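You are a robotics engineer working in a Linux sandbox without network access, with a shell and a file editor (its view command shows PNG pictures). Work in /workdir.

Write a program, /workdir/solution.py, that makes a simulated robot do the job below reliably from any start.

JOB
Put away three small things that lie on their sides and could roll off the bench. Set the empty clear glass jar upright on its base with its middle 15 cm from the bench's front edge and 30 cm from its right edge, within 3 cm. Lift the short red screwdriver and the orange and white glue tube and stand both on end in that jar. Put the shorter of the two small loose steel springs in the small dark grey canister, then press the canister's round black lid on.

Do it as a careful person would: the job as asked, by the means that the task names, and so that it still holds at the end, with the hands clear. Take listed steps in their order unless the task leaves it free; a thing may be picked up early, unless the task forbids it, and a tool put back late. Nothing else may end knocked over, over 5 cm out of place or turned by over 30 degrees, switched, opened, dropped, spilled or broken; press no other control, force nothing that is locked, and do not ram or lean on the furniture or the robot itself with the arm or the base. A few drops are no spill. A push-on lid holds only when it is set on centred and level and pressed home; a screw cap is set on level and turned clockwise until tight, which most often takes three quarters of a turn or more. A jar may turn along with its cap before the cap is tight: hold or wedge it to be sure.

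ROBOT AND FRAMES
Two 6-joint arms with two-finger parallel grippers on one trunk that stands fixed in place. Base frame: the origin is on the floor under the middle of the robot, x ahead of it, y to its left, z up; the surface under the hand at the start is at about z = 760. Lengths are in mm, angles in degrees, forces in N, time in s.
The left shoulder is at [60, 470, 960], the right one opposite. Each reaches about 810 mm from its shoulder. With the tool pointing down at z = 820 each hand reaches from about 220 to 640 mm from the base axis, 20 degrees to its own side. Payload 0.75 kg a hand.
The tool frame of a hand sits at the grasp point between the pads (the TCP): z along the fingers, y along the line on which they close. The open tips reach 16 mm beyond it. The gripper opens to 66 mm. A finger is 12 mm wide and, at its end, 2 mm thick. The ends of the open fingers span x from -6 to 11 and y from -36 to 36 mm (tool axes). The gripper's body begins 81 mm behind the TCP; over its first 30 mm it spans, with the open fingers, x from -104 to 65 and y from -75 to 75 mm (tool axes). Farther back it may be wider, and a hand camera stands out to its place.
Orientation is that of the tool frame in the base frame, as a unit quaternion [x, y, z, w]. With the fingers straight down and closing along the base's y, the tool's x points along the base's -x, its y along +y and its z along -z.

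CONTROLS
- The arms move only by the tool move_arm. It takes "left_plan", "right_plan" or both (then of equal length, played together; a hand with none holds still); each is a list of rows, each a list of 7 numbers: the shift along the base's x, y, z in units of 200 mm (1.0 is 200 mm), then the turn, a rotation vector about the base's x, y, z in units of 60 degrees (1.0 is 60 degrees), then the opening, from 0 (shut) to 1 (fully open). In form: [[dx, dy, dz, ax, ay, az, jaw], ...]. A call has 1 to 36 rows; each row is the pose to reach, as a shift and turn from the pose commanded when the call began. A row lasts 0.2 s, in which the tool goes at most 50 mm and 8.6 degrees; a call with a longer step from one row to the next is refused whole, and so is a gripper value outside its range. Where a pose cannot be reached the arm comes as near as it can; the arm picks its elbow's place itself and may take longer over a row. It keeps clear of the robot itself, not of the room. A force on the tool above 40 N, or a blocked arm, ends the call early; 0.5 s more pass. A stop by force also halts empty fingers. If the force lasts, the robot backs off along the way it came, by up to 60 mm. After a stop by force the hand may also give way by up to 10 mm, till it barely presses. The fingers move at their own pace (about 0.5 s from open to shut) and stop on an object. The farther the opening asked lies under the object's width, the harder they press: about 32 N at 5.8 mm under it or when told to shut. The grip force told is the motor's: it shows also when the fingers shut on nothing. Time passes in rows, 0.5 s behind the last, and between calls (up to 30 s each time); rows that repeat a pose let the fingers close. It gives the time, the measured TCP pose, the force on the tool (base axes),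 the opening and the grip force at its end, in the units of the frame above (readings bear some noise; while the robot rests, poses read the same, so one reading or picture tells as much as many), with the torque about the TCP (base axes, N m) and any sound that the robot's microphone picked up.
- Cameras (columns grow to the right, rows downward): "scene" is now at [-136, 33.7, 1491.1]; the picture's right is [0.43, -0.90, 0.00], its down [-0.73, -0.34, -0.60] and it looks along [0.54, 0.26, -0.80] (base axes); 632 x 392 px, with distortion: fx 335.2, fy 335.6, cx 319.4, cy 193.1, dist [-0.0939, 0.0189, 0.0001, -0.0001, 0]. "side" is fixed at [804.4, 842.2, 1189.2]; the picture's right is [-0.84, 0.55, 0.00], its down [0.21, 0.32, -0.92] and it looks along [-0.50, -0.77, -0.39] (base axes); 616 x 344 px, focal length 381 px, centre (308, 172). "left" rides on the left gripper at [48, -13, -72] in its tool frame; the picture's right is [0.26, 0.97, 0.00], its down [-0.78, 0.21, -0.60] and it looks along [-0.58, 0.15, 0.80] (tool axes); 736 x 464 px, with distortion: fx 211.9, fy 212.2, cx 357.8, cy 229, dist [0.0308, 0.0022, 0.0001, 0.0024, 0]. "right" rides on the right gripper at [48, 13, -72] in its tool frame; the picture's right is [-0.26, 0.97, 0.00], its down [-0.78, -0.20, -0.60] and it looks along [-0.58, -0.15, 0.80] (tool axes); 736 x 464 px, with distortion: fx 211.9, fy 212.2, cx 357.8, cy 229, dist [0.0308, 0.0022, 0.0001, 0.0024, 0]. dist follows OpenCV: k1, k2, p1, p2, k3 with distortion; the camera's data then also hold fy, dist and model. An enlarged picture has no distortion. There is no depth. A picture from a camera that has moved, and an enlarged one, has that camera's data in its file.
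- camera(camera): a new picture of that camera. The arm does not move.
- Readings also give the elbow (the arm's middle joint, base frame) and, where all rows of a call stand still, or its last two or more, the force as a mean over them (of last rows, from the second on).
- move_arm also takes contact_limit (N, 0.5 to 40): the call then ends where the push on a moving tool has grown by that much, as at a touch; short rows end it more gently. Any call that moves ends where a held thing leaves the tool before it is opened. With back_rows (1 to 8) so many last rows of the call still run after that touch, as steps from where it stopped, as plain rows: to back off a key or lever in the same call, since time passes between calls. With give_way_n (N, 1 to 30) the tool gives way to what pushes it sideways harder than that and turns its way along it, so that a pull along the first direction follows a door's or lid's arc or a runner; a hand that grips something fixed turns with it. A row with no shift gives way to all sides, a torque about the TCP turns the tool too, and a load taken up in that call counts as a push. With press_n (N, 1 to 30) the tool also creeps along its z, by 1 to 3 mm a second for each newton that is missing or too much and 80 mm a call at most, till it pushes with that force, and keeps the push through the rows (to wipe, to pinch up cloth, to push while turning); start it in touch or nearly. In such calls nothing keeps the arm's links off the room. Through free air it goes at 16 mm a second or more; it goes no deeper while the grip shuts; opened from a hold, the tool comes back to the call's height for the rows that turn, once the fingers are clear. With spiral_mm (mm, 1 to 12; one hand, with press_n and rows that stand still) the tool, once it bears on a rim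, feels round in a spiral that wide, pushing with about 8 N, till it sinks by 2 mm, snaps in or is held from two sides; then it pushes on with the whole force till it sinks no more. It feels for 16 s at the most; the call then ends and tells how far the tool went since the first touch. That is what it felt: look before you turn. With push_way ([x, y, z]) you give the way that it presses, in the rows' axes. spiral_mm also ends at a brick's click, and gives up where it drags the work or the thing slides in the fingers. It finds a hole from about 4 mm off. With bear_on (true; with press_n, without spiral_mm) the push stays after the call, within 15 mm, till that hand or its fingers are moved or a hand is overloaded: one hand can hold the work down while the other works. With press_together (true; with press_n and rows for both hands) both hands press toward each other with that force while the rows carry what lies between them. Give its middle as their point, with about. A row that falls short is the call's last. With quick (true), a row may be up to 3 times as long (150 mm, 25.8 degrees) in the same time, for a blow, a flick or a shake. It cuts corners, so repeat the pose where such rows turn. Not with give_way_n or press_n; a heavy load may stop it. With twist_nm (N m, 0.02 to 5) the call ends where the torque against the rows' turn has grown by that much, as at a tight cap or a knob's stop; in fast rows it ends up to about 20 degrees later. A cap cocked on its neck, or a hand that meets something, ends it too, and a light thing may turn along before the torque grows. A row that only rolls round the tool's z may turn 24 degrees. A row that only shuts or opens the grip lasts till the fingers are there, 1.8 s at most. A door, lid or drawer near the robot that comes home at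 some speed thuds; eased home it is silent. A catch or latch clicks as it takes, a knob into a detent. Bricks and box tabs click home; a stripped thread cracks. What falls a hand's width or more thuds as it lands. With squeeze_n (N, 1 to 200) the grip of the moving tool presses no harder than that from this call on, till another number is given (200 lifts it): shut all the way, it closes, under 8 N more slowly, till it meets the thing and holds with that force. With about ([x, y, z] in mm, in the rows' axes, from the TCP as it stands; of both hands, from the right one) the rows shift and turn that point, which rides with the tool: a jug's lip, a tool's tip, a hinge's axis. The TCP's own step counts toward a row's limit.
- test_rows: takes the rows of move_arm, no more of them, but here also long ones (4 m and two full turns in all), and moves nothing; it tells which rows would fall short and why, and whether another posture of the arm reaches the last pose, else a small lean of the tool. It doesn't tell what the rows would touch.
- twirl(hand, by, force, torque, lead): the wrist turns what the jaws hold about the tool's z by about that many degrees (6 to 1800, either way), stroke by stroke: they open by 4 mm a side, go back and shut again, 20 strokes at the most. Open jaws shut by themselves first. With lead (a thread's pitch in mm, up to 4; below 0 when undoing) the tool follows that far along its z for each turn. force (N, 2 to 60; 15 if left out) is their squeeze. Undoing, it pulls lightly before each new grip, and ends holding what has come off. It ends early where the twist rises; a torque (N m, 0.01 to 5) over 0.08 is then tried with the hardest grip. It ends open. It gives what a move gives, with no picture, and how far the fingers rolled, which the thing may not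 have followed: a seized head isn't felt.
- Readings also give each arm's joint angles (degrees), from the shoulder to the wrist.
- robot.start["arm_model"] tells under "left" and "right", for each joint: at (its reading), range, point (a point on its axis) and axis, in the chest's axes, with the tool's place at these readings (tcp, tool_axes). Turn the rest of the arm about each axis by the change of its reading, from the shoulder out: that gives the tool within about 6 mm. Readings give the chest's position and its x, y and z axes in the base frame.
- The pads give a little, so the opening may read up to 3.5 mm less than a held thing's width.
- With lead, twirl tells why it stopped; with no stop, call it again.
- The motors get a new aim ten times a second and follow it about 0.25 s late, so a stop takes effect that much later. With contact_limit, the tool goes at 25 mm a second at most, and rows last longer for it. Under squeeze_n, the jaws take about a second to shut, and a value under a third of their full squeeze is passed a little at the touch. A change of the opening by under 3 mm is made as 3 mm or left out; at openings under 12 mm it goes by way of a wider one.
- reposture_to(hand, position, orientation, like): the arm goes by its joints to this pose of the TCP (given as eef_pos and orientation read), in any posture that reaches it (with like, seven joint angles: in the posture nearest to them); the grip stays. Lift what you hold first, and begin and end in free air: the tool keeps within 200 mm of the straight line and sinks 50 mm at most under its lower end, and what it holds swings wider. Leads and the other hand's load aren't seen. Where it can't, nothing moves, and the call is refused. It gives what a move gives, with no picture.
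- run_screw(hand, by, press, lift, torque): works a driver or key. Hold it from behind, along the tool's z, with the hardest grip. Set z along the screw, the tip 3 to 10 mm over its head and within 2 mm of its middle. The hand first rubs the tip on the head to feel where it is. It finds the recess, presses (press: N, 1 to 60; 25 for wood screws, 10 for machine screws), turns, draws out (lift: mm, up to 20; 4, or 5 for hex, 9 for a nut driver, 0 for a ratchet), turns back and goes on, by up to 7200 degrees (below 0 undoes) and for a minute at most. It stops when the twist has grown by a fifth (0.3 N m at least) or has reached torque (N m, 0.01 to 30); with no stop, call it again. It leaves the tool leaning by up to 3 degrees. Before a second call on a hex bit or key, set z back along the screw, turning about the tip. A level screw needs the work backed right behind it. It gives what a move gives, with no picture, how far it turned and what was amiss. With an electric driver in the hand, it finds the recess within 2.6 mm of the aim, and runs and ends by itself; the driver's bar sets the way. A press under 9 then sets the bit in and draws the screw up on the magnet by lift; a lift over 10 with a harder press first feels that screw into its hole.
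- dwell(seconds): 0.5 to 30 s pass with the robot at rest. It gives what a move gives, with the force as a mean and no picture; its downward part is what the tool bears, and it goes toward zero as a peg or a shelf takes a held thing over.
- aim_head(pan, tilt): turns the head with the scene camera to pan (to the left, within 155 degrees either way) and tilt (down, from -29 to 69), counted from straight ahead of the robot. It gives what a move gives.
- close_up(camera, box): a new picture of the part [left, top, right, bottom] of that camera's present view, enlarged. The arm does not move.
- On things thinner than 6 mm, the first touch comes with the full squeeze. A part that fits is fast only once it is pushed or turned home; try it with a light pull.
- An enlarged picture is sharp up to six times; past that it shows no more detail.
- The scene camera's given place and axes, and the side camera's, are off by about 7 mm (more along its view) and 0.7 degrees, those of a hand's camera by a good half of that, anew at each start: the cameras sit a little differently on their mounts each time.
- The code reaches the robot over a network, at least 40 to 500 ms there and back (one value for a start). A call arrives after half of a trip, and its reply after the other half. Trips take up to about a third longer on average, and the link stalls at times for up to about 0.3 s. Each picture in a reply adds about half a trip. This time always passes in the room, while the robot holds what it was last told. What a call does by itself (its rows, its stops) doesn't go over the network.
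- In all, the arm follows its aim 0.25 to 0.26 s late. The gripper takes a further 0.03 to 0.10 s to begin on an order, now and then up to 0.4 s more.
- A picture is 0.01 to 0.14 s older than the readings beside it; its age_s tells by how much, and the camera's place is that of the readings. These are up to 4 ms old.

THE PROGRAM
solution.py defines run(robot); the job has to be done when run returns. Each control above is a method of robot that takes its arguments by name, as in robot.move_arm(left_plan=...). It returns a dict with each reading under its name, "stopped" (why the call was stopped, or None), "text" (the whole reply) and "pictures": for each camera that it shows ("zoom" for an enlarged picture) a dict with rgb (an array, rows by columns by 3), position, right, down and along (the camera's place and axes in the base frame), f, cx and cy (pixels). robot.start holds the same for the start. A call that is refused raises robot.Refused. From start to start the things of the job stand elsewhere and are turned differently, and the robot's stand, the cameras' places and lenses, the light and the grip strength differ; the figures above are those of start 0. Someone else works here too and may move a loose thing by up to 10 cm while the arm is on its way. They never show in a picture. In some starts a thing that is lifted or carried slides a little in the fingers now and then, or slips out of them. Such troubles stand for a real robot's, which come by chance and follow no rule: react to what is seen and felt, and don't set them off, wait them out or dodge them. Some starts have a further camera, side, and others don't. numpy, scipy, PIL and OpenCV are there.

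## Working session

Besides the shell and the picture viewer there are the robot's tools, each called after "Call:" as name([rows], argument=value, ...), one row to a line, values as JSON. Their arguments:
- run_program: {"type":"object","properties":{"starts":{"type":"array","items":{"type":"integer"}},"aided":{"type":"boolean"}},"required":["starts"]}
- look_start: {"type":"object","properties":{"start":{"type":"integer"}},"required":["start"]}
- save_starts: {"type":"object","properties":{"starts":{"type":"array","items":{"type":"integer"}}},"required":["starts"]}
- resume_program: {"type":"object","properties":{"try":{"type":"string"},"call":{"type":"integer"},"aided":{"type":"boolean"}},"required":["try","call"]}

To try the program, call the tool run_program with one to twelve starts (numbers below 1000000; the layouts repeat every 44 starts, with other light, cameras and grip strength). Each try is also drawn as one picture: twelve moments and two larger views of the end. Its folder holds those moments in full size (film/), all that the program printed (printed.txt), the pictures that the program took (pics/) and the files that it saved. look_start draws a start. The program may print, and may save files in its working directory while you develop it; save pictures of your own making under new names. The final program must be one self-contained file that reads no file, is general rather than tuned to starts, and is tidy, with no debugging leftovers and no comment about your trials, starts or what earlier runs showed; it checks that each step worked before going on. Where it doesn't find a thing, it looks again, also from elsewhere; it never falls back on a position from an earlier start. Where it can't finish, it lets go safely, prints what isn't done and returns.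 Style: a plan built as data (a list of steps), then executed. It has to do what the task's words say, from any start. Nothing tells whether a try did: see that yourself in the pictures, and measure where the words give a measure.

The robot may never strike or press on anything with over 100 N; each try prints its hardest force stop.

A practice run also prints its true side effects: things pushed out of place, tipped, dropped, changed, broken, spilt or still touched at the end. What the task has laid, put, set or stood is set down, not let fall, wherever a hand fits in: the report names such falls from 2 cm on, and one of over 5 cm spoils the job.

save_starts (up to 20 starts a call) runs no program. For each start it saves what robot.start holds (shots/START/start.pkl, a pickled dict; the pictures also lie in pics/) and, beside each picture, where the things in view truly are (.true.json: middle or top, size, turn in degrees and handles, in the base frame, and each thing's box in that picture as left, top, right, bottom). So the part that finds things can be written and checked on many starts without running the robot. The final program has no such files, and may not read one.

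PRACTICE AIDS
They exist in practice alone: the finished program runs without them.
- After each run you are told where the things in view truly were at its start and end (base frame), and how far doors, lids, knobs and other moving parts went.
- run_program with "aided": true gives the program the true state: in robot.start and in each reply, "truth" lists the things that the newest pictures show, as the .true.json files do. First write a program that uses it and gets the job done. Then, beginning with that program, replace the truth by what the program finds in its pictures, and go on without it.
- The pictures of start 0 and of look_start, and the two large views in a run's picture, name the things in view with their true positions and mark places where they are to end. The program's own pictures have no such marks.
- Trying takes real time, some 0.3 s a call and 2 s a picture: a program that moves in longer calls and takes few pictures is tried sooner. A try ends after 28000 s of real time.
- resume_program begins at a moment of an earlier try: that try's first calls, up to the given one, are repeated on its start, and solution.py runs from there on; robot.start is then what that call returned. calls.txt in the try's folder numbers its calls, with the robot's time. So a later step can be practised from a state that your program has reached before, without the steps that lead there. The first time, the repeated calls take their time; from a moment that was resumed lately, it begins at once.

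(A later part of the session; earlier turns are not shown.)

Call:
run_program(starts=[136,137,138,139,140,141,142,143,144,145,146,147], aided=true)

```text
start 136: the program ran to its end; ended at 655 s after 339 calls; force stops 0; side effects: none; picture: runs/025_start136/film.png
truly, at the start (base frame, mm): glass jar middle [497.0, -36.0, 792.0], turned 7.0 degrees; workbench end top [350.0, 0.0, 760.0], turned -90.0 degrees; short screwdriver middle [632.0, 403.0, 770.0], turned -99.0 degrees; glue tube middle [635.0, 439.0, 767.0], turned 23.0 degrees; short spring middle [636.0, 304.0, 764.0], turned -69.0 degrees; canister middle [412.0, -55.0, 784.0], turned 88.0 degrees; soldering iron middle [459.0, 295.0, 837.0], turned 28.0 degrees; handle rest middle [339.0, 230.0, 808.0], turned -152.0 degrees; slip-joint pliers middle [455.0, 272.0, 768.0], turned -155.0 degrees; slip-joint pliers handle middle [445.0, 246.0, 768.0], turned to 0.0 degrees (shut 0.0, open 28.0); insulating tape middle [443.0, 408.0, 786.0], turned -90.0 degrees; insulating tape middle [452.0, 395.0, 768.0], turned -90.0 degrees; tape scrap middle [497.0, 382.0, 766.0], turned -90.0 degrees; canister lid middle [370.0, -110.0, 763.0], turned -90.0 degrees; iron stand middle [544.0, 355.0, 807.0], turned -165.0 degrees; cloth tape middle [529.0, 146.0, 784.0], turned -90.0 degrees
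truly, at the end (base frame, mm): glass jar middle [407.0, 107.0, 792.0], turned 16.0 degrees; workbench end top [350.0, 0.0, 760.0], turned -90.0 degrees; short screwdriver middle [397.0, 117.0, 811.0], turned -143.0 degrees; glue tube middle [410.0, 100.0, 795.0], turned 146.0 degrees; short spring middle [409.0, -55.0, 777.0], turned -155.0 degrees; canister middle [408.0, -58.0, 784.0], turned 85.0 degrees; insulating tape middle [443.0, 408.0, 786.0], turned -90.0 degrees; guitar string middle [401.0, 609.0, 767.0]; soldering iron middle [460.0, 295.0, 837.0], turned 28.0 degrees; insulating tape middle [452.0, 395.0, 768.0], turned -90.0 degrees; long-nose pliers middle [518.0, 464.0, 766.0], turned -173.0 degrees; long-nose pliers handle middle [499.0, 448.0, 766.0], turned to -0.0 degrees (shut 0.0, open 28.0); guitar string middle [402.0, 677.0, 777.0]; large screwdriver middle [591.0, 548.0, 773.0], turned -65.0 degrees; sixth tuner key middle [559.0, 550.0, 795.0], turned to -0.0 degrees (shut 0.0, open 360.0); guitar neck middle [479.0, 660.0, 781.0], turned -33.0 degrees
truly, parts that move: slip-joint pliers handle turns from 0 (shut) to 28 (open) degrees: 0 at the start, 0 to 0 on the way, 0 at the end; long-nose pliers handle turns from 0 (shut) to 28 (open) degrees: -0 at the start, -0 to -0 on the way, -0 at the end; sixth tuner key turns from 0 (shut) to 360 (open) degrees: -0 at the start, -0 to -0 on the way, -0 at the end; fifth tuner key turns from 0 (shut) to 360 (open) degrees: -0 at the start, -0 to -0 on the way, -0 at the end; third tuner key turns from 0 (shut) to 360 (open) degrees: -0 at the start, -0 to -0 on the way, -0 at the end; second tuner key turns from 0 (shut) to 360 (open) degrees: -0 at the start, -0 to -0 on the way, -0 at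 the end; fourth tuner key turns from 0 (shut) to 360 (open) degrees: -0 at the start, -0 to -0 on the way, -0 at the end; first tuner key turns from 0 (shut) to 360 (open) degrees: -0 at the start, -0 to -0 on the way, -0 at the end
real s 1209

start 137: the program ran to its end; ended at 761 s after 369 calls; force stops 0; side effects: none; picture: runs/025_start137/film.png
truly, at the start (base frame, mm): glass jar middle [378.0, -81.0, 792.0], turned 99.0 degrees; workbench end top [300.0, 0.0, 760.0], turned -90.0 degrees; short screwdriver middle [582.0, 403.0, 770.0], turned -99.0 degrees; glue tube middle [585.0, 439.0, 767.0], turned 23.0 degrees; short spring middle [586.0, 304.0, 764.0], turned -69.0 degrees; canister middle [286.0, -27.0, 784.0], turned -87.0 degrees; soldering iron middle [409.0, 295.0, 837.0], turned 28.0 degrees; canister lid middle [320.0, -110.0, 763.0], turned -90.0 degrees; slip-joint pliers middle [405.0, 272.0, 768.0], turned -155.0 degrees; lid middle [542.0, -59.0, 824.0], turned -155.0 degrees; slip-joint pliers handle middle [395.0, 246.0, 768.0], turned to 0.0 degrees (shut 0.0, open 28.0); insulating tape middle [393.0, 408.0, 786.0], turned -90.0 degrees; iron stand middle [494.0, 355.0, 807.0], turned -165.0 degrees; handle rest middle [289.0, 230.0, 808.0], turned -152.0 degrees; insulating tape middle [402.0, 395.0, 768.0], turned -90.0 degrees; tape scrap middle [447.0, 382.0, 766.0], turned -90.0 degrees
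truly, at the end (base frame, mm): glass jar middle [360.0, 96.0, 792.0], turned 127.0 degrees; workbench end top [300.0, 0.0, 760.0], turned -90.0 degrees; short screwdriver middle [354.0, 109.0, 811.0], turned -138.0 degrees; glue tube middle [363.0, 85.0, 795.0], turned 138.0 degrees; short spring middle [283.0, -31.0, 777.0], turned -142.0 degrees; canister middle [280.0, -36.0, 784.0], turned -90.0 degrees; insulating tape middle [393.0, 408.0, 786.0], turned -90.0 degrees; soldering iron middle [409.0, 295.0, 837.0], turned 28.0 degrees; guitar string middle [351.0, 609.0, 767.0]; insulating tape middle [402.0, 395.0, 768.0], turned -90.0 degrees; long-nose pliers middle [468.0, 464.0, 766.0], turned -173.0 degrees; long-nose pliers handle middle [449.0, 448.0, 766.0], turned to -0.0 degrees (shut 0.0, open 28.0); large screwdriver middle [541.0, 548.0, 773.0], turned -65.0 degrees; guitar string middle [352.0, 677.0, 777.0]; fifth tuner key middle [536.0, 537.0, 795.0], turned to -0.0 degrees (shut 0.0, open 360.0); tape scrap middle [447.0, 382.0, 766.0], turned -90.0 degrees
truly, parts that move: slip-joint pliers handle turns from 0 (shut) to 28 (open) degrees: 0 at the start, 0 to 0 on the way, 0 at the end; long-nose pliers handle turns from 0 (shut) to 28 (open) degrees: -0 at the start, -0 to -0 on the way, -0 at the end; sixth tuner key turns from 0 (shut) to 360 (open) degrees: -0 at the start, -0 to -0 on the way, -0 at the end; fifth tuner key turns from 0 (shut) to 360 (open) degrees: -0 at the start, -0 to -0 on the way, -0 at the end; fourth tuner key turns from 0 (shut) to 360 (open) degrees: -0 at the start, -0 to -0 on the way, -0 at the end; third tuner key turns from 0 (shut) to 360 (open) degrees: -0 at the start, -0 to -0 on the way, -0 at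 the end; second tuner key turns from 0 (shut) to 360 (open) degrees: -0 at the start, -0 to -0 on the way, -0 at the end; first tuner key turns from 0 (shut) to 360 (open) degrees: -0 at the start, -0 to -0 on the way, -0 at the end
Could not press the lid on the canister at this try: the lid did not snap on.
real s 1315

start 138: the program ran to its end; ended at 623 s after 332 calls; force stops 0; side effects: none; picture: runs/025_start138/film.png
truly, at the start (base frame, mm): glass jar middle [396.0, -4.0, 792.0], turned 177.0 degrees; workbench end top [300.0, 50.0, 760.0], turned -90.0 degrees; short screwdriver middle [582.0, 453.0, 770.0], turned -99.0 degrees; glue tube middle [585.0, 489.0, 767.0], turned 23.0 degrees; short spring middle [586.0, 355.0, 764.0], turned -69.0 degrees; canister middle [305.0, 45.0, 784.0], turned 119.0 degrees; canister lid middle [320.0, -60.0, 763.0], turned -90.0 degrees; lid middle [542.0, -9.0, 824.0], turned -155.0 degrees; flux jar middle [542.0, -9.0, 794.0], turned -155.0 degrees; soldering iron middle [409.0, 345.0, 837.0], turned 28.0 degrees; drilling block middle [566.0, 82.0, 802.0], turned -152.0 degrees; handle rest middle [289.0, 280.0, 808.0], turned -152.0 degrees; cloth tape middle [479.0, 196.0, 784.0], turned -90.0 degrees; slip-joint pliers handle middle [395.0, 296.0, 768.0], turned to 0.0 degrees (shut 0.0, open 28.0); slip-joint pliers middle [405.0, 322.0, 768.0], turned -155.0 degrees; bag of cable middle [691.0, -61.0, 831.0], turned -90.0 degrees
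truly, at the end (base frame, mm): glass jar middle [362.0, 148.0, 792.0], turned -174.0 degrees; workbench end top [300.0, 50.0, 760.0], turned -90.0 degrees; short screwdriver middle [353.0, 158.0, 811.0], turned 108.0 degrees; glue tube middle [366.0, 139.0, 795.0], turned 143.0 degrees; short spring middle [306.0, 46.0, 777.0], turned -164.0 degrees; canister middle [306.0, 48.0, 784.0], turned 122.0 degrees; soldering iron middle [409.0, 345.0, 837.0], turned 28.0 degrees; insulating tape middle [393.0, 458.0, 786.0], turned -90.0 degrees; insulating tape middle [402.0, 445.0, 768.0], turned -90.0 degrees; long-nose pliers handle middle [449.0, 498.0, 766.0], turned to -0.0 degrees (shut 0.0, open 28.0); long-nose pliers middle [467.0, 514.0, 766.0], turned -173.0 degrees; tape scrap middle [447.0, 432.0, 766.0], turned -90.0 degrees; large screwdriver middle [541.0, 598.0, 773.0], turned -65.0 degrees; sixth tuner key middle [509.0, 601.0, 795.0], turned to -0.0 degrees (shut 0.0, open 360.0); iron stand middle [494.0, 405.0, 807.0], turned -165.0 degrees; slip-joint pliers middle [405.0, 322.0, 768.0], turned -155.0 degrees
truly, parts that move: slip-joint pliers handle turns from 0 (shut) to 28 (open) degrees: 0 at the start, 0 to 0 on the way, 0 at the end; long-nose pliers handle turns from 0 (shut) to 28 (open) degrees: -0 at the start, -0 to -0 on the way, -0 at the end; sixth tuner key turns from 0 (shut) to 360 (open) degrees: -0 at the start, -0 to -0 on the way, -0 at the end; second tuner key turns from 0 (shut) to 360 (open) degrees: -0 at the start, -0 to -0 on the way, -0 at the end; third tuner key turns from 0 (shut) to 360 (open) degrees: -0 at the start, -0 to -0 on the way, -0 at the end; first tuner key turns from 0 (shut) to 360 (open) degrees: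 -0 at the start, -0 to -0 on the way, -0 at the end; fourth tuner key turns from 0 (shut) to 360 (open) degrees: -0 at the start, -0 to -0 on the way, -0 at the end; fifth tuner key turns from 0 (shut) to 360 (open) degrees: -0 at the start, -0 to -0 on the way, -0 at the end
real s 1108

start 139: the program ran to its end; ended at 742 s after 395 calls; force stops 0; side effects: none; picture: runs/025_start139/film.png
truly, at the start (base frame, mm): glass jar middle [441.0, -4.0, 792.0], turned 172.0 degrees; workbench end top [300.0, 50.0, 760.0], turned -90.0 degrees; short screwdriver middle [582.0, 453.0, 770.0], turned -99.0 degrees; glue tube middle [585.0, 489.0, 767.0], turned 23.0 degrees; short spring middle [586.0, 354.0, 764.0], turned -69.0 degrees; canister middle [294.0, 136.0, 784.0], turned 121.0 degrees; soldering iron middle [409.0, 345.0, 837.0], turned 28.0 degrees; canister lid middle [320.0, -60.0, 763.0], turned -90.0 degrees; insulating tape middle [393.0, 458.0, 786.0], turned -90.0 degrees; lid middle [542.0, -9.0, 824.0], turned -155.0 degrees; insulating tape middle [402.0, 445.0, 768.0], turned -90.0 degrees; tape scrap middle [447.0, 432.0, 766.0], turned -90.0 degrees; iron stand middle [494.0, 405.0, 807.0], turned -165.0 degrees; long-nose pliers handle middle [449.0, 498.0, 766.0], turned to -0.0 degrees (shut 0.0, open 28.0); slip-joint pliers middle [405.0, 322.0, 768.0], turned -155.0 degrees; long-nose pliers middle [468.0, 514.0, 766.0], turned -173.0 degrees
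truly, at the end (base frame, mm): glass jar middle [375.0, 147.0, 792.0], turned 169.0 degrees; workbench end top [300.0, 50.0, 760.0], turned -90.0 degrees; short screwdriver middle [365.0, 156.0, 811.0], turned 113.0 degrees; glue tube middle [382.0, 141.0, 795.0], turned 163.0 degrees; short spring middle [299.0, 132.0, 777.0], turned 93.0 degrees; canister middle [292.0, 135.0, 784.0], turned 121.0 degrees; soldering iron middle [410.0, 345.0, 837.0], turned 28.0 degrees; insulating tape middle [393.0, 458.0, 786.0], turned -90.0 degrees; insulating tape middle [402.0, 445.0, 768.0], turned -90.0 degrees; long-nose pliers handle middle [449.0, 498.0, 766.0], turned to -0.0 degrees (shut 0.0, open 28.0); long-nose pliers middle [468.0, 514.0, 766.0], turned -173.0 degrees; tape scrap middle [447.0, 432.0, 766.0], turned -90.0 degrees; large screwdriver middle [541.0, 598.0, 773.0], turned -65.0 degrees; guitar string middle [351.0, 659.0, 767.0]; sixth tuner key middle [509.0, 600.0, 795.0], turned to -0.0 degrees (shut 0.0, open 360.0); iron stand middle [494.0, 405.0, 807.0], turned -165.0 degrees
truly, parts that move: long-nose pliers handle turns from 0 (shut) to 28 (open) degrees: -0 at the start, -0 to -0 on the way, -0 at the end; slip-joint pliers handle turns from 0 (shut) to 28 (open) degrees: 0 at the start, 0 to 0 on the way, 0 at the end; sixth tuner key turns from 0 (shut) to 360 (open) degrees: -0 at the start, -0 to -0 on the way, -0 at the end; third tuner key turns from 0 (shut) to 360 (open) degrees: -0 at the start, -0 to -0 on the way, -0 at the end; second tuner key turns from 0 (shut) to 360 (open) degrees: -0 at the start, -0 to -0 on the way, -0 at the end; fourth tuner key turns from 0 (shut) to 360 (open) degrees: -0 at the start, -0 to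 -0 on the way, -0 at the end; first tuner key turns from 0 (shut) to 360 (open) degrees: -0 at the start, -0 to -0 on the way, -0 at the end; fifth tuner key turns from 0 (shut) to 360 (open) degrees: -0 at the start, -0 to -0 on the way, -0 at the end
real s 1270

start 140: the program ran to its end; ended at 625 s after 329 calls; force stops 0; side effects: none; picture: runs/025_start140/film.png
truly, at the start (base frame, mm): glass jar middle [414.0, -28.0, 792.0], turned 110.0 degrees; workbench end top [300.0, 0.0, 760.0], turned -90.0 degrees; short screwdriver middle [582.0, 403.0, 770.0], turned -99.0 degrees; glue tube middle [585.0, 439.0, 767.0], turned 23.0 degrees; short spring middle [586.0, 304.0, 764.0], turned -69.0 degrees; canister middle [249.0, 29.0, 784.0], turned -115.0 degrees; soldering iron middle [409.0, 295.0, 837.0], turned 28.0 degrees; canister lid middle [320.0, -110.0, 763.0], turned -90.0 degrees; lid middle [542.0, -59.0, 824.0], turned -155.0 degrees; handle rest middle [289.0, 230.0, 808.0], turned -152.0 degrees; slip-joint pliers middle [405.0, 272.0, 768.0], turned -155.0 degrees; slip-joint pliers handle middle [395.0, 246.0, 768.0], turned to 0.0 degrees (shut 0.0, open 28.0); flux jar middle [542.0, -59.0, 794.0], turned -155.0 degrees; insulating tape middle [393.0, 408.0, 786.0], turned -90.0 degrees; insulating tape middle [402.0, 395.0, 768.0], turned -90.0 degrees; drilling block middle [566.0, 31.0, 802.0], turned -152.0 degrees
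truly, at the end (base frame, mm): glass jar middle [362.0, 94.0, 792.0], turned 111.0 degrees; workbench end top [300.0, 0.0, 760.0], turned -90.0 degrees; short screwdriver middle [354.0, 105.0, 811.0], turned -141.0 degrees; glue tube middle [366.0, 84.0, 795.0], turned 143.0 degrees; short spring middle [251.0, 32.0, 777.0], turned -89.0 degrees; canister middle [250.0, 28.0, 784.0], turned -117.0 degrees; insulating tape middle [393.0, 408.0, 786.0], turned -90.0 degrees; soldering iron middle [409.0, 295.0, 837.0], turned 28.0 degrees; insulating tape middle [402.0, 395.0, 768.0], turned -90.0 degrees; long-nose pliers middle [468.0, 464.0, 766.0], turned -173.0 degrees; long-nose pliers handle middle [449.0, 448.0, 766.0], turned to -0.0 degrees (shut 0.0, open 28.0); sixth tuner key middle [509.0, 550.0, 795.0], turned to -0.0 degrees (shut 0.0, open 360.0); large screwdriver middle [541.0, 548.0, 773.0], turned -65.0 degrees; fifth tuner key middle [536.0, 537.0, 795.0], turned to -0.0 degrees (shut 0.0, open 360.0); tape scrap middle [447.0, 382.0, 766.0], turned -90.0 degrees; guitar string middle [352.0, 677.0, 777.0]
truly, parts that move: slip-joint pliers handle turns from 0 (shut) to 28 (open) degrees: 0 at the start, 0 to 0 on the way, 0 at the end; long-nose pliers handle turns from 0 (shut) to 28 (open) degrees: -0 at the start, -0 to -0 on the way, -0 at the end; sixth tuner key turns from 0 (shut) to 360 (open) degrees: -0 at the start, -0 to -0 on the way, -0 at the end; fifth tuner key turns from 0 (shut) to 360 (open) degrees: -0 at the start, -0 to -0 on the way, -0 at the end; fourth tuner key turns from 0 (shut) to 360 (open) degrees: -0 at the start, -0 to -0 on the way, -0 at the end; third tuner key turns from 0 (shut) to 360 (open) degrees: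 -0 at the start, -0 to -0 on the way, -0 at the end; second tuner key turns from 0 (shut) to 360 (open) degrees: -0 at the start, -0 to -0 on the way, -0 at the end; first tuner key turns from 0 (shut) to 360 (open) degrees: -0 at the start, -0 to -0 on the way, -0 at the end
real s 1181

start 141: the program ran to its end; ended at 684 s after 327 calls; force stops 0; side effects: none; picture: runs/025_start141/film.png
truly, at the start (base frame, mm): glass jar middle [394.0, -52.0, 792.0], turned -173.0 degrees; workbench end top [300.0, 0.0, 760.0], turned -90.0 degrees; short screwdriver middle [582.0, 403.0, 770.0], turned -99.0 degrees; glue tube middle [585.0, 439.0, 767.0], turned 23.0 degrees; short spring middle [586.0, 304.0, 764.0], turned -69.0 degrees; canister middle [294.0, -38.0, 784.0], turned -160.0 degrees; canister lid middle [320.0, -110.0, 763.0], turned -90.0 degrees; lid middle [542.0, -59.0, 824.0], turned -155.0 degrees; soldering iron middle [409.0, 295.0, 837.0], turned 28.0 degrees; flux jar middle [542.0, -59.0, 794.0], turned -155.0 degrees; handle rest middle [289.0, 230.0, 808.0], turned -152.0 degrees; drilling block middle [566.0, 31.0, 802.0], turned -152.0 degrees; cloth tape middle [479.0, 146.0, 784.0], turned -90.0 degrees; slip-joint pliers handle middle [395.0, 246.0, 768.0], turned to 0.0 degrees (shut 0.0, open 28.0); slip-joint pliers middle [405.0, 272.0, 768.0], turned -155.0 degrees; long spring middle [506.0, 217.0, 764.0], turned -55.0 degrees
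truly, at the end (base frame, mm): glass jar middle [359.0, 96.0, 792.0], turned -164.0 degrees; workbench end top [300.0, 0.0, 760.0], turned -90.0 degrees; short screwdriver middle [352.0, 108.0, 811.0], turned -137.0 degrees; glue tube middle [363.0, 90.0, 795.0], turned 98.0 degrees; short spring middle [295.0, -38.0, 777.0], turned -142.0 degrees; canister middle [293.0, -38.0, 784.0], turned -164.0 degrees; insulating tape middle [393.0, 408.0, 786.0], turned -90.0 degrees; guitar string middle [351.0, 609.0, 767.0]; soldering iron middle [410.0, 295.0, 837.0], turned 28.0 degrees; insulating tape middle [402.0, 395.0, 768.0], turned -90.0 degrees; long-nose pliers middle [468.0, 464.0, 766.0], turned -173.0 degrees; long-nose pliers handle middle [449.0, 448.0, 766.0], turned to -0.0 degrees (shut 0.0, open 28.0); sixth tuner key middle [509.0, 550.0, 795.0], turned to -0.0 degrees (shut 0.0, open 360.0); large screwdriver middle [541.0, 548.0, 773.0], turned -65.0 degrees; guitar string middle [352.0, 677.0, 777.0]; fifth tuner key middle [536.0, 537.0, 795.0], turned to -0.0 degrees (shut 0.0, open 360.0)
truly, parts that move: slip-joint pliers handle turns from 0 (shut) to 28 (open) degrees: 0 at the start, 0 to 0 on the way, 0 at the end; long-nose pliers handle turns from 0 (shut) to 28 (open) degrees: -0 at the start, -0 to -0 on the way, -0 at the end; sixth tuner key turns from 0 (shut) to 360 (open) degrees: -0 at the start, -0 to -0 on the way, -0 at the end; fifth tuner key turns from 0 (shut) to 360 (open) degrees: -0 at the start, -0 to -0 on the way, -0 at the end; fourth tuner key turns from 0 (shut) to 360 (open) degrees: -0 at the start, -0 to -0 on the way, -0 at the end; third tuner key turns from 0 (shut) to 360 (open) degrees: -0 at the start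, -0 to -0 on the way, -0 at the end; second tuner key turns from 0 (shut) to 360 (open) degrees: -0 at the start, -0 to -0 on the way, -0 at the end; first tuner key turns from 0 (shut) to 360 (open) degrees: -0 at the start, -0 to -0 on the way, -0 at the end
real s 1214

start 142: the program ran to its end; ended at 811 s after 454 calls; force stops 0; side effects: none; picture: runs/025_start142/film.png
truly, at the start (base frame, mm): glass jar middle [463.0, -57.0, 792.0], turned -93.0 degrees; workbench end top [300.0, 0.0, 760.0], turned -90.0 degrees; short screwdriver middle [582.0, 403.0, 770.0], turned -99.0 degrees; glue tube middle [585.0, 439.0, 767.0], turned 23.0 degrees; short spring middle [586.0, 304.0, 764.0], turned -69.0 degrees; canister middle [358.0, 35.0, 784.0], turned 69.0 degrees; soldering iron middle [409.0, 295.0, 837.0], turned 28.0 degrees; canister lid middle [320.0, -110.0, 763.0], turned -90.0 degrees; lid middle [542.0, -59.0, 824.0], turned -155.0 degrees; handle rest middle [289.0, 230.0, 808.0], turned -152.0 degrees; slip-joint pliers middle [405.0, 272.0, 768.0], turned -155.0 degrees; insulating tape middle [393.0, 408.0, 786.0], turned -90.0 degrees; slip-joint pliers handle middle [395.0, 246.0, 768.0], turned to 0.0 degrees (shut 0.0, open 28.0); flux jar middle [542.0, -59.0, 794.0], turned -155.0 degrees; insulating tape middle [402.0, 395.0, 768.0], turned -90.0 degrees; tape scrap middle [447.0, 382.0, 766.0], turned -90.0 degrees
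truly, at the end (base frame, mm): glass jar middle [357.0, 107.0, 792.0], turned -61.0 degrees; workbench end top [300.0, 0.0, 760.0], turned -90.0 degrees; short screwdriver middle [348.0, 118.0, 811.0], turned -139.0 degrees; glue tube middle [361.0, 98.0, 795.0], turned 143.0 degrees; short spring middle [349.0, 27.0, 777.0], turned -123.0 degrees; canister middle [351.0, 29.0, 784.0], turned 72.0 degrees; insulating tape middle [393.0, 408.0, 786.0], turned -90.0 degrees; soldering iron middle [410.0, 295.0, 837.0], turned 28.0 degrees; guitar string middle [351.0, 609.0, 767.0]; insulating tape middle [402.0, 395.0, 768.0], turned -90.0 degrees; long-nose pliers middle [468.0, 464.0, 766.0], turned -173.0 degrees; long-nose pliers handle middle [449.0, 448.0, 766.0], turned to -0.0 degrees (shut 0.0, open 28.0); sixth tuner key middle [509.0, 550.0, 795.0], turned to -0.0 degrees (shut 0.0, open 360.0); large screwdriver middle [541.0, 548.0, 773.0], turned -65.0 degrees; guitar string middle [352.0, 677.0, 777.0]; fifth tuner key middle [536.0, 537.0, 795.0], turned to -0.0 degrees (shut 0.0, open 360.0)
truly, parts that move: slip-joint pliers handle turns from 0 (shut) to 28 (open) degrees: 0 at the start, 0 to 0 on the way, 0 at the end; long-nose pliers handle turns from 0 (shut) to 28 (open) degrees: -0 at the start, -0 to -0 on the way, -0 at the end; sixth tuner key turns from 0 (shut) to 360 (open) degrees: -0 at the start, -0 to -0 on the way, -0 at the end; fifth tuner key turns from 0 (shut) to 360 (open) degrees: -0 at the start, -0 to -0 on the way, -0 at the end; fourth tuner key turns from 0 (shut) to 360 (open) degrees: -0 at the start, -0 to -0 on the way, -0 at the end; third tuner key turns from 0 (shut) to 360 (open) degrees: -0 at the start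, -0 to -0 on the way, -0 at the end; second tuner key turns from 0 (shut) to 360 (open) degrees: -0 at the start, -0 to -0 on the way, -0 at the end; first tuner key turns from 0 (shut) to 360 (open) degrees: -0 at the start, -0 to -0 on the way, -0 at the end
Could not press the lid on the canister at this try: the lid did not snap on.
Could not press the lid on the canister at this try: the lid did not snap on.
Could not press the lid on the canister at this try: the lid did not snap on.
Could not press the lid on the canister at this try: the lid did not snap on.
real s 1327

start 143: the program ran to its end; ended at 646 s after 355 calls; force stops 0; side effects: none; picture: runs/025_start143/film.png
truly, at the start (base frame, mm): glass jar middle [390.0, 21.0, 792.0], turned -27.0 degrees; workbench end top [300.0, 50.0, 760.0], turned -90.0 degrees; short screwdriver middle [582.0, 453.0, 770.0], turned -99.0 degrees; glue tube middle [585.0, 489.0, 767.0], turned 23.0 degrees; short spring middle [586.0, 355.0, 764.0], turned -69.0 degrees; canister middle [231.0, 145.0, 784.0], turned -39.0 degrees; soldering iron middle [409.0, 345.0, 837.0], turned 28.0 degrees; canister lid middle [320.0, -60.0, 763.0], turned -90.0 degrees; handle rest middle [289.0, 280.0, 808.0], turned -152.0 degrees; insulating tape middle [393.0, 458.0, 786.0], turned -90.0 degrees; slip-joint pliers middle [405.0, 322.0, 768.0], turned -155.0 degrees; slip-joint pliers handle middle [395.0, 296.0, 768.0], turned to 0.0 degrees (shut 0.0, open 28.0); insulating tape middle [402.0, 445.0, 768.0], turned -90.0 degrees; tape scrap middle [447.0, 432.0, 766.0], turned -90.0 degrees; iron stand middle [494.0, 405.0, 807.0], turned -165.0 degrees; lid middle [542.0, -9.0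, 824.0], turned -155.0 degrees
truly, at the end (base frame, mm): glass jar middle [361.0, 148.0, 792.0], turned -22.0 degrees; workbench end top [300.0, 50.0, 760.0], turned -90.0 degrees; short screwdriver middle [352.0, 158.0, 811.0], turned 112.0 degrees; glue tube middle [364.0, 141.0, 795.0], turned 143.0 degrees; short spring middle [233.0, 146.0, 777.0], turned 95.0 degrees; canister middle [230.0, 147.0, 784.0], turned -39.0 degrees; soldering iron middle [410.0, 345.0, 837.0], turned 28.0 degrees; insulating tape middle [393.0, 458.0, 786.0], turned -90.0 degrees; insulating tape middle [402.0, 445.0, 768.0], turned -90.0 degrees; long-nose pliers handle middle [449.0, 498.0, 766.0], turned to -0.0 degrees (shut 0.0, open 28.0); long-nose pliers middle [467.0, 514.0, 766.0], turned -173.0 degrees; tape scrap middle [447.0, 432.0, 766.0], turned -90.0 degrees; large screwdriver middle [541.0, 598.0, 773.0], turned -65.0 degrees; sixth tuner key middle [509.0, 601.0, 795.0], turned to -0.0 degrees (shut 0.0, open 360.0); iron stand middle [494.0, 405.0, 807.0], turned -165.0 degrees; slip-joint pliers middle [405.0, 322.0, 768.0], turned -155.0 degrees
truly, parts that move: slip-joint pliers handle turns from 0 (shut) to 28 (open) degrees: 0 at the start, 0 to 0 on the way, 0 at the end; long-nose pliers handle turns from 0 (shut) to 28 (open) degrees: -0 at the start, -0 to -0 on the way, -0 at the end; sixth tuner key turns from 0 (shut) to 360 (open) degrees: -0 at the start, -0 to -0 on the way, -0 at the end; fifth tuner key turns from 0 (shut) to 360 (open) degrees: -0 at the start, -0 to -0 on the way, -0 at the end; second tuner key turns from 0 (shut) to 360 (open) degrees: -0 at the start, -0 to -0 on the way, -0 at the end; third tuner key turns from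 0 (shut) to 360 (open) degrees: -0 at the start, -0 to -0 on the way, -0 at the end; first tuner key turns from 0 (shut) to 360 (open) degrees: -0 at the start, -0 to -0 on the way, -0 at the end; fourth tuner key turns from 0 (shut) to 360 (open) degrees: -0 at the start, -0 to -0 on the way, -0 at the end
real s 1234

start 144: the program ran to its end; ended at 712 s after 336 calls; force stops 0; side effects: none; picture: runs/025_start144/film.png
truly, at the start (base frame, mm): glass jar middle [444.0, -79.0, 792.0], turned 133.0 degrees; workbench end top [300.0, 0.0, 760.0], turned -90.0 degrees; short screwdriver middle [582.0, 403.0, 770.0], turned -99.0 degrees; glue tube middle [585.0, 439.0, 767.0], turned 23.0 degrees; short spring middle [586.0, 304.0, 764.0], turned -69.0 degrees; canister middle [293.0, -30.0, 784.0], turned 121.0 degrees; soldering iron middle [409.0, 295.0, 837.0], turned 28.0 degrees; handle rest middle [289.0, 230.0, 808.0], turned -152.0 degrees; canister lid middle [320.0, -110.0, 763.0], turned -90.0 degrees; slip-joint pliers handle middle [395.0, 246.0, 768.0], turned to 0.0 degrees (shut 0.0, open 28.0); slip-joint pliers middle [405.0, 272.0, 768.0], turned -155.0 degrees; cloth tape middle [479.0, 146.0, 784.0], turned -90.0 degrees; lid middle [542.0, -59.0, 824.0], turned -155.0 degrees; long spring middle [506.0, 217.0, 764.0], turned -55.0 degrees; flux jar middle [542.0, -59.0, 794.0], turned -155.0 degrees; insulating tape middle [393.0, 408.0, 786.0], turned -90.0 degrees
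truly, at the end (base frame, mm): glass jar middle [361.0, 105.0, 792.0], turned 169.0 degrees; workbench end top [300.0, 0.0, 760.0], turned -90.0 degrees; short screwdriver middle [354.0, 118.0, 811.0], turned -137.0 degrees; glue tube middle [363.0, 96.0, 795.0], turned 87.0 degrees; short spring middle [293.0, -30.0, 777.0], turned -141.0 degrees; canister middle [291.0, -33.0, 784.0], turned 123.0 degrees; insulating tape middle [393.0, 408.0, 786.0], turned -90.0 degrees; guitar string middle [351.0, 609.0, 767.0]; soldering iron middle [410.0, 295.0, 837.0], turned 28.0 degrees; insulating tape middle [402.0, 395.0, 768.0], turned -90.0 degrees; long-nose pliers middle [468.0, 464.0, 766.0], turned -173.0 degrees; long-nose pliers handle middle [449.0, 448.0, 766.0], turned to -0.0 degrees (shut 0.0, open 28.0); large screwdriver middle [541.0, 548.0, 773.0], turned -65.0 degrees; sixth tuner key middle [509.0, 550.0, 795.0], turned to -0.0 degrees (shut 0.0, open 360.0); guitar string middle [352.0, 677.0, 777.0]; tape scrap middle [447.0, 382.0, 766.0], turned -90.0 degrees
truly, parts that move: slip-joint pliers handle turns from 0 (shut) to 28 (open) degrees: 0 at the start, 0 to 0 on the way, 0 at the end; long-nose pliers handle turns from 0 (shut) to 28 (open) degrees: -0 at the start, -0 to -0 on the way, -0 at the end; sixth tuner key turns from 0 (shut) to 360 (open) degrees: -0 at the start, -0 to -0 on the way, -0 at the end; fifth tuner key turns from 0 (shut) to 360 (open) degrees: -0 at the start, -0 to -0 on the way, -0 at the end; fourth tuner key turns from 0 (shut) to 360 (open) degrees: -0 at the start, -0 to -0 on the way, -0 at the end; third tuner key turns from 0 (shut) to 360 (open) degrees: -0 at the start, -0 to -0 on the way, -0 at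 the end; second tuner key turns from 0 (shut) to 360 (open) degrees: -0 at the start, -0 to -0 on the way, -0 at the end; first tuner key turns from 0 (shut) to 360 (open) degrees: -0 at the start, -0 to -0 on the way, -0 at the end
real s 1236

start 145: the program ran to its end; ended at 599 s after 337 calls; force stops 0; side effects: none; picture: runs/025_start145/film.png
truly, at the start (base frame, mm): glass jar middle [382.0, -69.0, 792.0], turned 15.0 degrees; workbench end top [300.0, 0.0, 760.0], turned -90.0 degrees; short screwdriver middle [582.0, 403.0, 770.0], turned -99.0 degrees; glue tube middle [585.0, 439.0, 767.0], turned 23.0 degrees; short spring middle [586.0, 304.0, 764.0], turned -69.0 degrees; canister middle [292.0, 20.0, 784.0], turned 7.0 degrees; canister lid middle [320.0, -110.0, 763.0], turned -90.0 degrees; soldering iron middle [409.0, 295.0, 837.0], turned 28.0 degrees; handle rest middle [289.0, 230.0, 808.0], turned -152.0 degrees; lid middle [542.0, -59.0, 824.0], turned -155.0 degrees; flux jar middle [542.0, -59.0, 794.0], turned -155.0 degrees; cloth tape middle [479.0, 146.0, 784.0], turned -90.0 degrees; slip-joint pliers handle middle [395.0, 246.0, 768.0], turned to 0.0 degrees (shut 0.0, open 28.0); drilling block middle [566.0, 31.0, 802.0], turned -152.0 degrees; slip-joint pliers middle [405.0, 272.0, 768.0], turned -155.0 degrees; insulating tape middle [393.0, 408.0, 786.0], turned -90.0 degrees
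truly, at the end (base frame, mm): glass jar middle [366.0, 94.0, 792.0], turned 9.0 degrees; workbench end top [300.0, 0.0, 760.0], turned -90.0 degrees; short screwdriver middle [361.0, 107.0, 811.0], turned -139.0 degrees; glue tube middle [367.0, 81.0, 795.0], turned 122.0 degrees; short spring middle [293.0, 25.0, 777.0], turned -94.0 degrees; canister middle [292.0, 22.0, 784.0], turned 7.0 degrees; insulating tape middle [393.0, 408.0, 786.0], turned -90.0 degrees; soldering iron middle [409.0, 295.0, 837.0], turned 28.0 degrees; insulating tape middle [402.0, 395.0, 768.0], turned -90.0 degrees; long-nose pliers middle [468.0, 464.0, 766.0], turned -173.0 degrees; long-nose pliers handle middle [449.0, 448.0, 766.0], turned to -0.0 degrees (shut 0.0, open 28.0); large screwdriver middle [541.0, 548.0, 773.0], turned -65.0 degrees; sixth tuner key middle [509.0, 550.0, 795.0], turned to -0.0 degrees (shut 0.0, open 360.0); guitar string middle [352.0, 677.0, 777.0]; fifth tuner key middle [536.0, 537.0, 795.0], turned to -0.0 degrees (shut 0.0, open 360.0); tape scrap middle [447.0, 382.0, 766.0], turned -90.0 degrees
truly, parts that move: slip-joint pliers handle turns from 0 (shut) to 28 (open) degrees: 0 at the start, 0 to 0 on the way, 0 at the end; long-nose pliers handle turns from 0 (shut) to 28 (open) degrees: -0 at the start, -0 to -0 on the way, -0 at the end; sixth tuner key turns from 0 (shut) to 360 (open) degrees: -0 at the start, -0 to -0 on the way, -0 at the end; fifth tuner key turns from 0 (shut) to 360 (open) degrees: -0 at the start, -0 to -0 on the way, -0 at the end; fourth tuner key turns from 0 (shut) to 360 (open) degrees: -0 at the start, -0 to -0 on the way, -0 at the end; third tuner key turns from 0 (shut) to 360 (open) degrees: -0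 at the start, -0 to -0 on the way, -0 at the end; second tuner key turns from 0 (shut) to 360 (open) degrees: -0 at the start, -0 to -0 on the way, -0 at the end; first tuner key turns from 0 (shut) to 360 (open) degrees: -0 at the start, -0 to -0 on the way, -0 at the end
real s 1094

start 146: the program ran to its end; ended at 615 s after 343 calls; force stops 0; side effects: none; picture: runs/025_start146/film.png
truly, at the start (base frame, mm): glass jar middle [446.0, -28.0, 792.0], turned -91.0 degrees; workbench end top [300.0, 0.0, 760.0], turned -90.0 degrees; short screwdriver middle [582.0, 403.0, 770.0], turned -99.0 degrees; glue tube middle [585.0, 439.0, 767.0], turned 23.0 degrees; short spring middle [586.0, 304.0, 764.0], turned -69.0 degrees; canister middle [270.0, 16.0, 784.0], turned 117.0 degrees; soldering iron middle [409.0, 295.0, 837.0], turned 28.0 degrees; insulating tape middle [393.0, 408.0, 786.0], turned -90.0 degrees; slip-joint pliers middle [405.0, 272.0, 768.0], turned -155.0 degrees; iron stand middle [494.0, 355.0, 807.0], turned -165.0 degrees; insulating tape middle [402.0, 395.0, 768.0], turned -90.0 degrees; slip-joint pliers handle middle [395.0, 246.0, 768.0], turned to 0.0 degrees (shut 0.0, open 28.0); tape scrap middle [447.0, 382.0, 766.0], turned -90.0 degrees; handle rest middle [289.0, 230.0, 808.0], turned -152.0 degrees; canister lid middle [320.0, -110.0, 763.0], turned -90.0 degrees; long-nose pliers handle middle [449.0, 448.0, 766.0], turned to -0.0 degrees (shut 0.0, open 28.0)
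truly, at the end (base frame, mm): glass jar middle [359.0, 103.0, 792.0], turned -77.0 degrees; workbench end top [300.0, 0.0, 760.0], turned -90.0 degrees; short screwdriver middle [352.0, 115.0, 811.0], turned -137.0 degrees; glue tube middle [365.0, 94.0, 795.0], turned -126.0 degrees; short spring middle [273.0, 16.0, 777.0], turned -137.0 degrees; canister middle [271.0, 13.0, 784.0], turned 117.0 degrees; insulating tape middle [393.0, 408.0, 786.0], turned -90.0 degrees; guitar string middle [351.0, 609.0, 767.0]; soldering iron middle [409.0, 295.0, 837.0], turned 28.0 degrees; insulating tape middle [402.0, 395.0, 768.0], turned -90.0 degrees; long-nose pliers middle [468.0, 464.0, 766.0], turned -173.0 degrees; long-nose pliers handle middle [449.0, 448.0, 766.0], turned to -0.0 degrees (shut 0.0, open 28.0); sixth tuner key middle [509.0, 550.0, 795.0], turned to -0.0 degrees (shut 0.0, open 360.0); large screwdriver middle [541.0, 548.0, 773.0], turned -65.0 degrees; guitar string middle [352.0, 677.0, 777.0]; fifth tuner key middle [536.0, 537.0, 795.0], turned to -0.0 degrees (shut 0.0, open 360.0)
truly, parts that move: slip-joint pliers handle turns from 0 (shut) to 28 (open) degrees: 0 at the start, 0 to 0 on the way, 0 at the end; long-nose pliers handle turns from 0 (shut) to 28 (open) degrees: -0 at the start, -0 to -0 on the way, -0 at the end; sixth tuner key turns from 0 (shut) to 360 (open) degrees: -0 at the start, -0 to -0 on the way, -0 at the end; fifth tuner key turns from 0 (shut) to 360 (open) degrees: -0 at the start, -0 to -0 on the way, -0 at the end; fourth tuner key turns from 0 (shut) to 360 (open) degrees: -0 at the start, -0 to -0 on the way, -0 at the end; third tuner key turns from 0 (shut) to 360 (open) degrees: -0 at the start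, -0 to -0 on the way, -0 at the end; second tuner key turns from 0 (shut) to 360 (open) degrees: -0 at the start, -0 to -0 on the way, -0 at the end; first tuner key turns from 0 (shut) to 360 (open) degrees: -0 at the start, -0 to -0 on the way, -0 at the end
real s 1161

start 147: the program ran to its end; ended at 652 s after 341 calls; force stops 0; side effects: none; picture: runs/025_start147/film.png
truly, at the start (base frame, mm): glass jar middle [448.0, -32.0, 792.0], turned 57.0 degrees; workbench end top [300.0, 0.0, 760.0], turned -90.0 degrees; short screwdriver middle [582.0, 403.0, 770.0], turned -99.0 degrees; glue tube middle [585.0, 439.0, 767.0], turned 23.0 degrees; short spring middle [586.0, 304.0, 764.0], turned -69.0 degrees; canister middle [237.0, 26.0, 784.0], turned 63.0 degrees; soldering iron middle [409.0, 295.0, 837.0], turned 28.0 degrees; canister lid middle [320.0, -110.0, 763.0], turned -90.0 degrees; lid middle [542.0, -59.0, 824.0], turned -155.0 degrees; insulating tape middle [393.0, 408.0, 786.0], turned -90.0 degrees; slip-joint pliers middle [405.0, 272.0, 768.0], turned -155.0 degrees; flux jar middle [542.0, -59.0, 794.0], turned -155.0 degrees; slip-joint pliers handle middle [395.0, 246.0, 768.0], turned to 0.0 degrees (shut 0.0, open 28.0); handle rest middle [289.0, 230.0, 808.0], turned -152.0 degrees; iron stand middle [494.0, 355.0, 807.0], turned -165.0 degrees; insulating tape middle [402.0, 395.0, 768.0], turned -90.0 degrees
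truly, at the end (base frame, mm): glass jar middle [357.0, 106.0, 792.0], turned 64.0 degrees; workbench end top [300.0, 0.0, 760.0], turned -90.0 degrees; short screwdriver middle [350.0, 118.0, 811.0], turned -136.0 degrees; glue tube middle [362.0, 99.0, 795.0], turned 107.0 degrees; short spring middle [238.0, 25.0, 777.0], turned -133.0 degrees; canister middle [237.0, 23.0, 784.0], turned 63.0 degrees; insulating tape middle [393.0, 408.0, 786.0], turned -90.0 degrees; guitar string middle [351.0, 609.0, 767.0]; soldering iron middle [410.0, 295.0, 837.0], turned 28.0 degrees; insulating tape middle [402.0, 395.0, 768.0], turned -90.0 degrees; long-nose pliers middle [468.0, 464.0, 766.0], turned -173.0 degrees; long-nose pliers handle middle [449.0, 448.0, 766.0], turned to -0.0 degrees (shut 0.0, open 28.0); sixth tuner key middle [509.0, 550.0, 795.0], turned to -0.0 degrees (shut 0.0, open 360.0); large screwdriver middle [541.0, 548.0, 773.0], turned -65.0 degrees; guitar string middle [352.0, 677.0, 777.0]; fifth tuner key middle [536.0, 537.0, 795.0], turned to -0.0 degrees (shut 0.0, open 360.0)
truly, parts that move: slip-joint pliers handle turns from 0 (shut) to 28 (open) degrees: 0 at the start, 0 to 0 on the way, 0 at the end; long-nose pliers handle turns from 0 (shut) to 28 (open) degrees: -0 at the start, -0 to -0 on the way, -0 at the end; sixth tuner key turns from 0 (shut) to 360 (open) degrees: -0 at the start, -0 to -0 on the way, -0 at the end; fifth tuner key turns from 0 (shut) to 360 (open) degrees: -0 at the start, -0 to -0 on the way, -0 at the end; fourth tuner key turns from 0 (shut) to 360 (open) degrees: -0 at the start, -0 to -0 on the way, -0 at the end; third tuner key turns from 0 (shut) to 360 (open) degrees: -0 at the start,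 -0 to -0 on the way, -0 at the end; second tuner key turns from 0 (shut) to 360 (open) degrees: -0 at the start, -0 to -0 on the way, -0 at the end; first tuner key turns from 0 (shut) to 360 (open) degrees: -0 at the start, -0 to -0 on the way, -0 at the end
real s 1210
```

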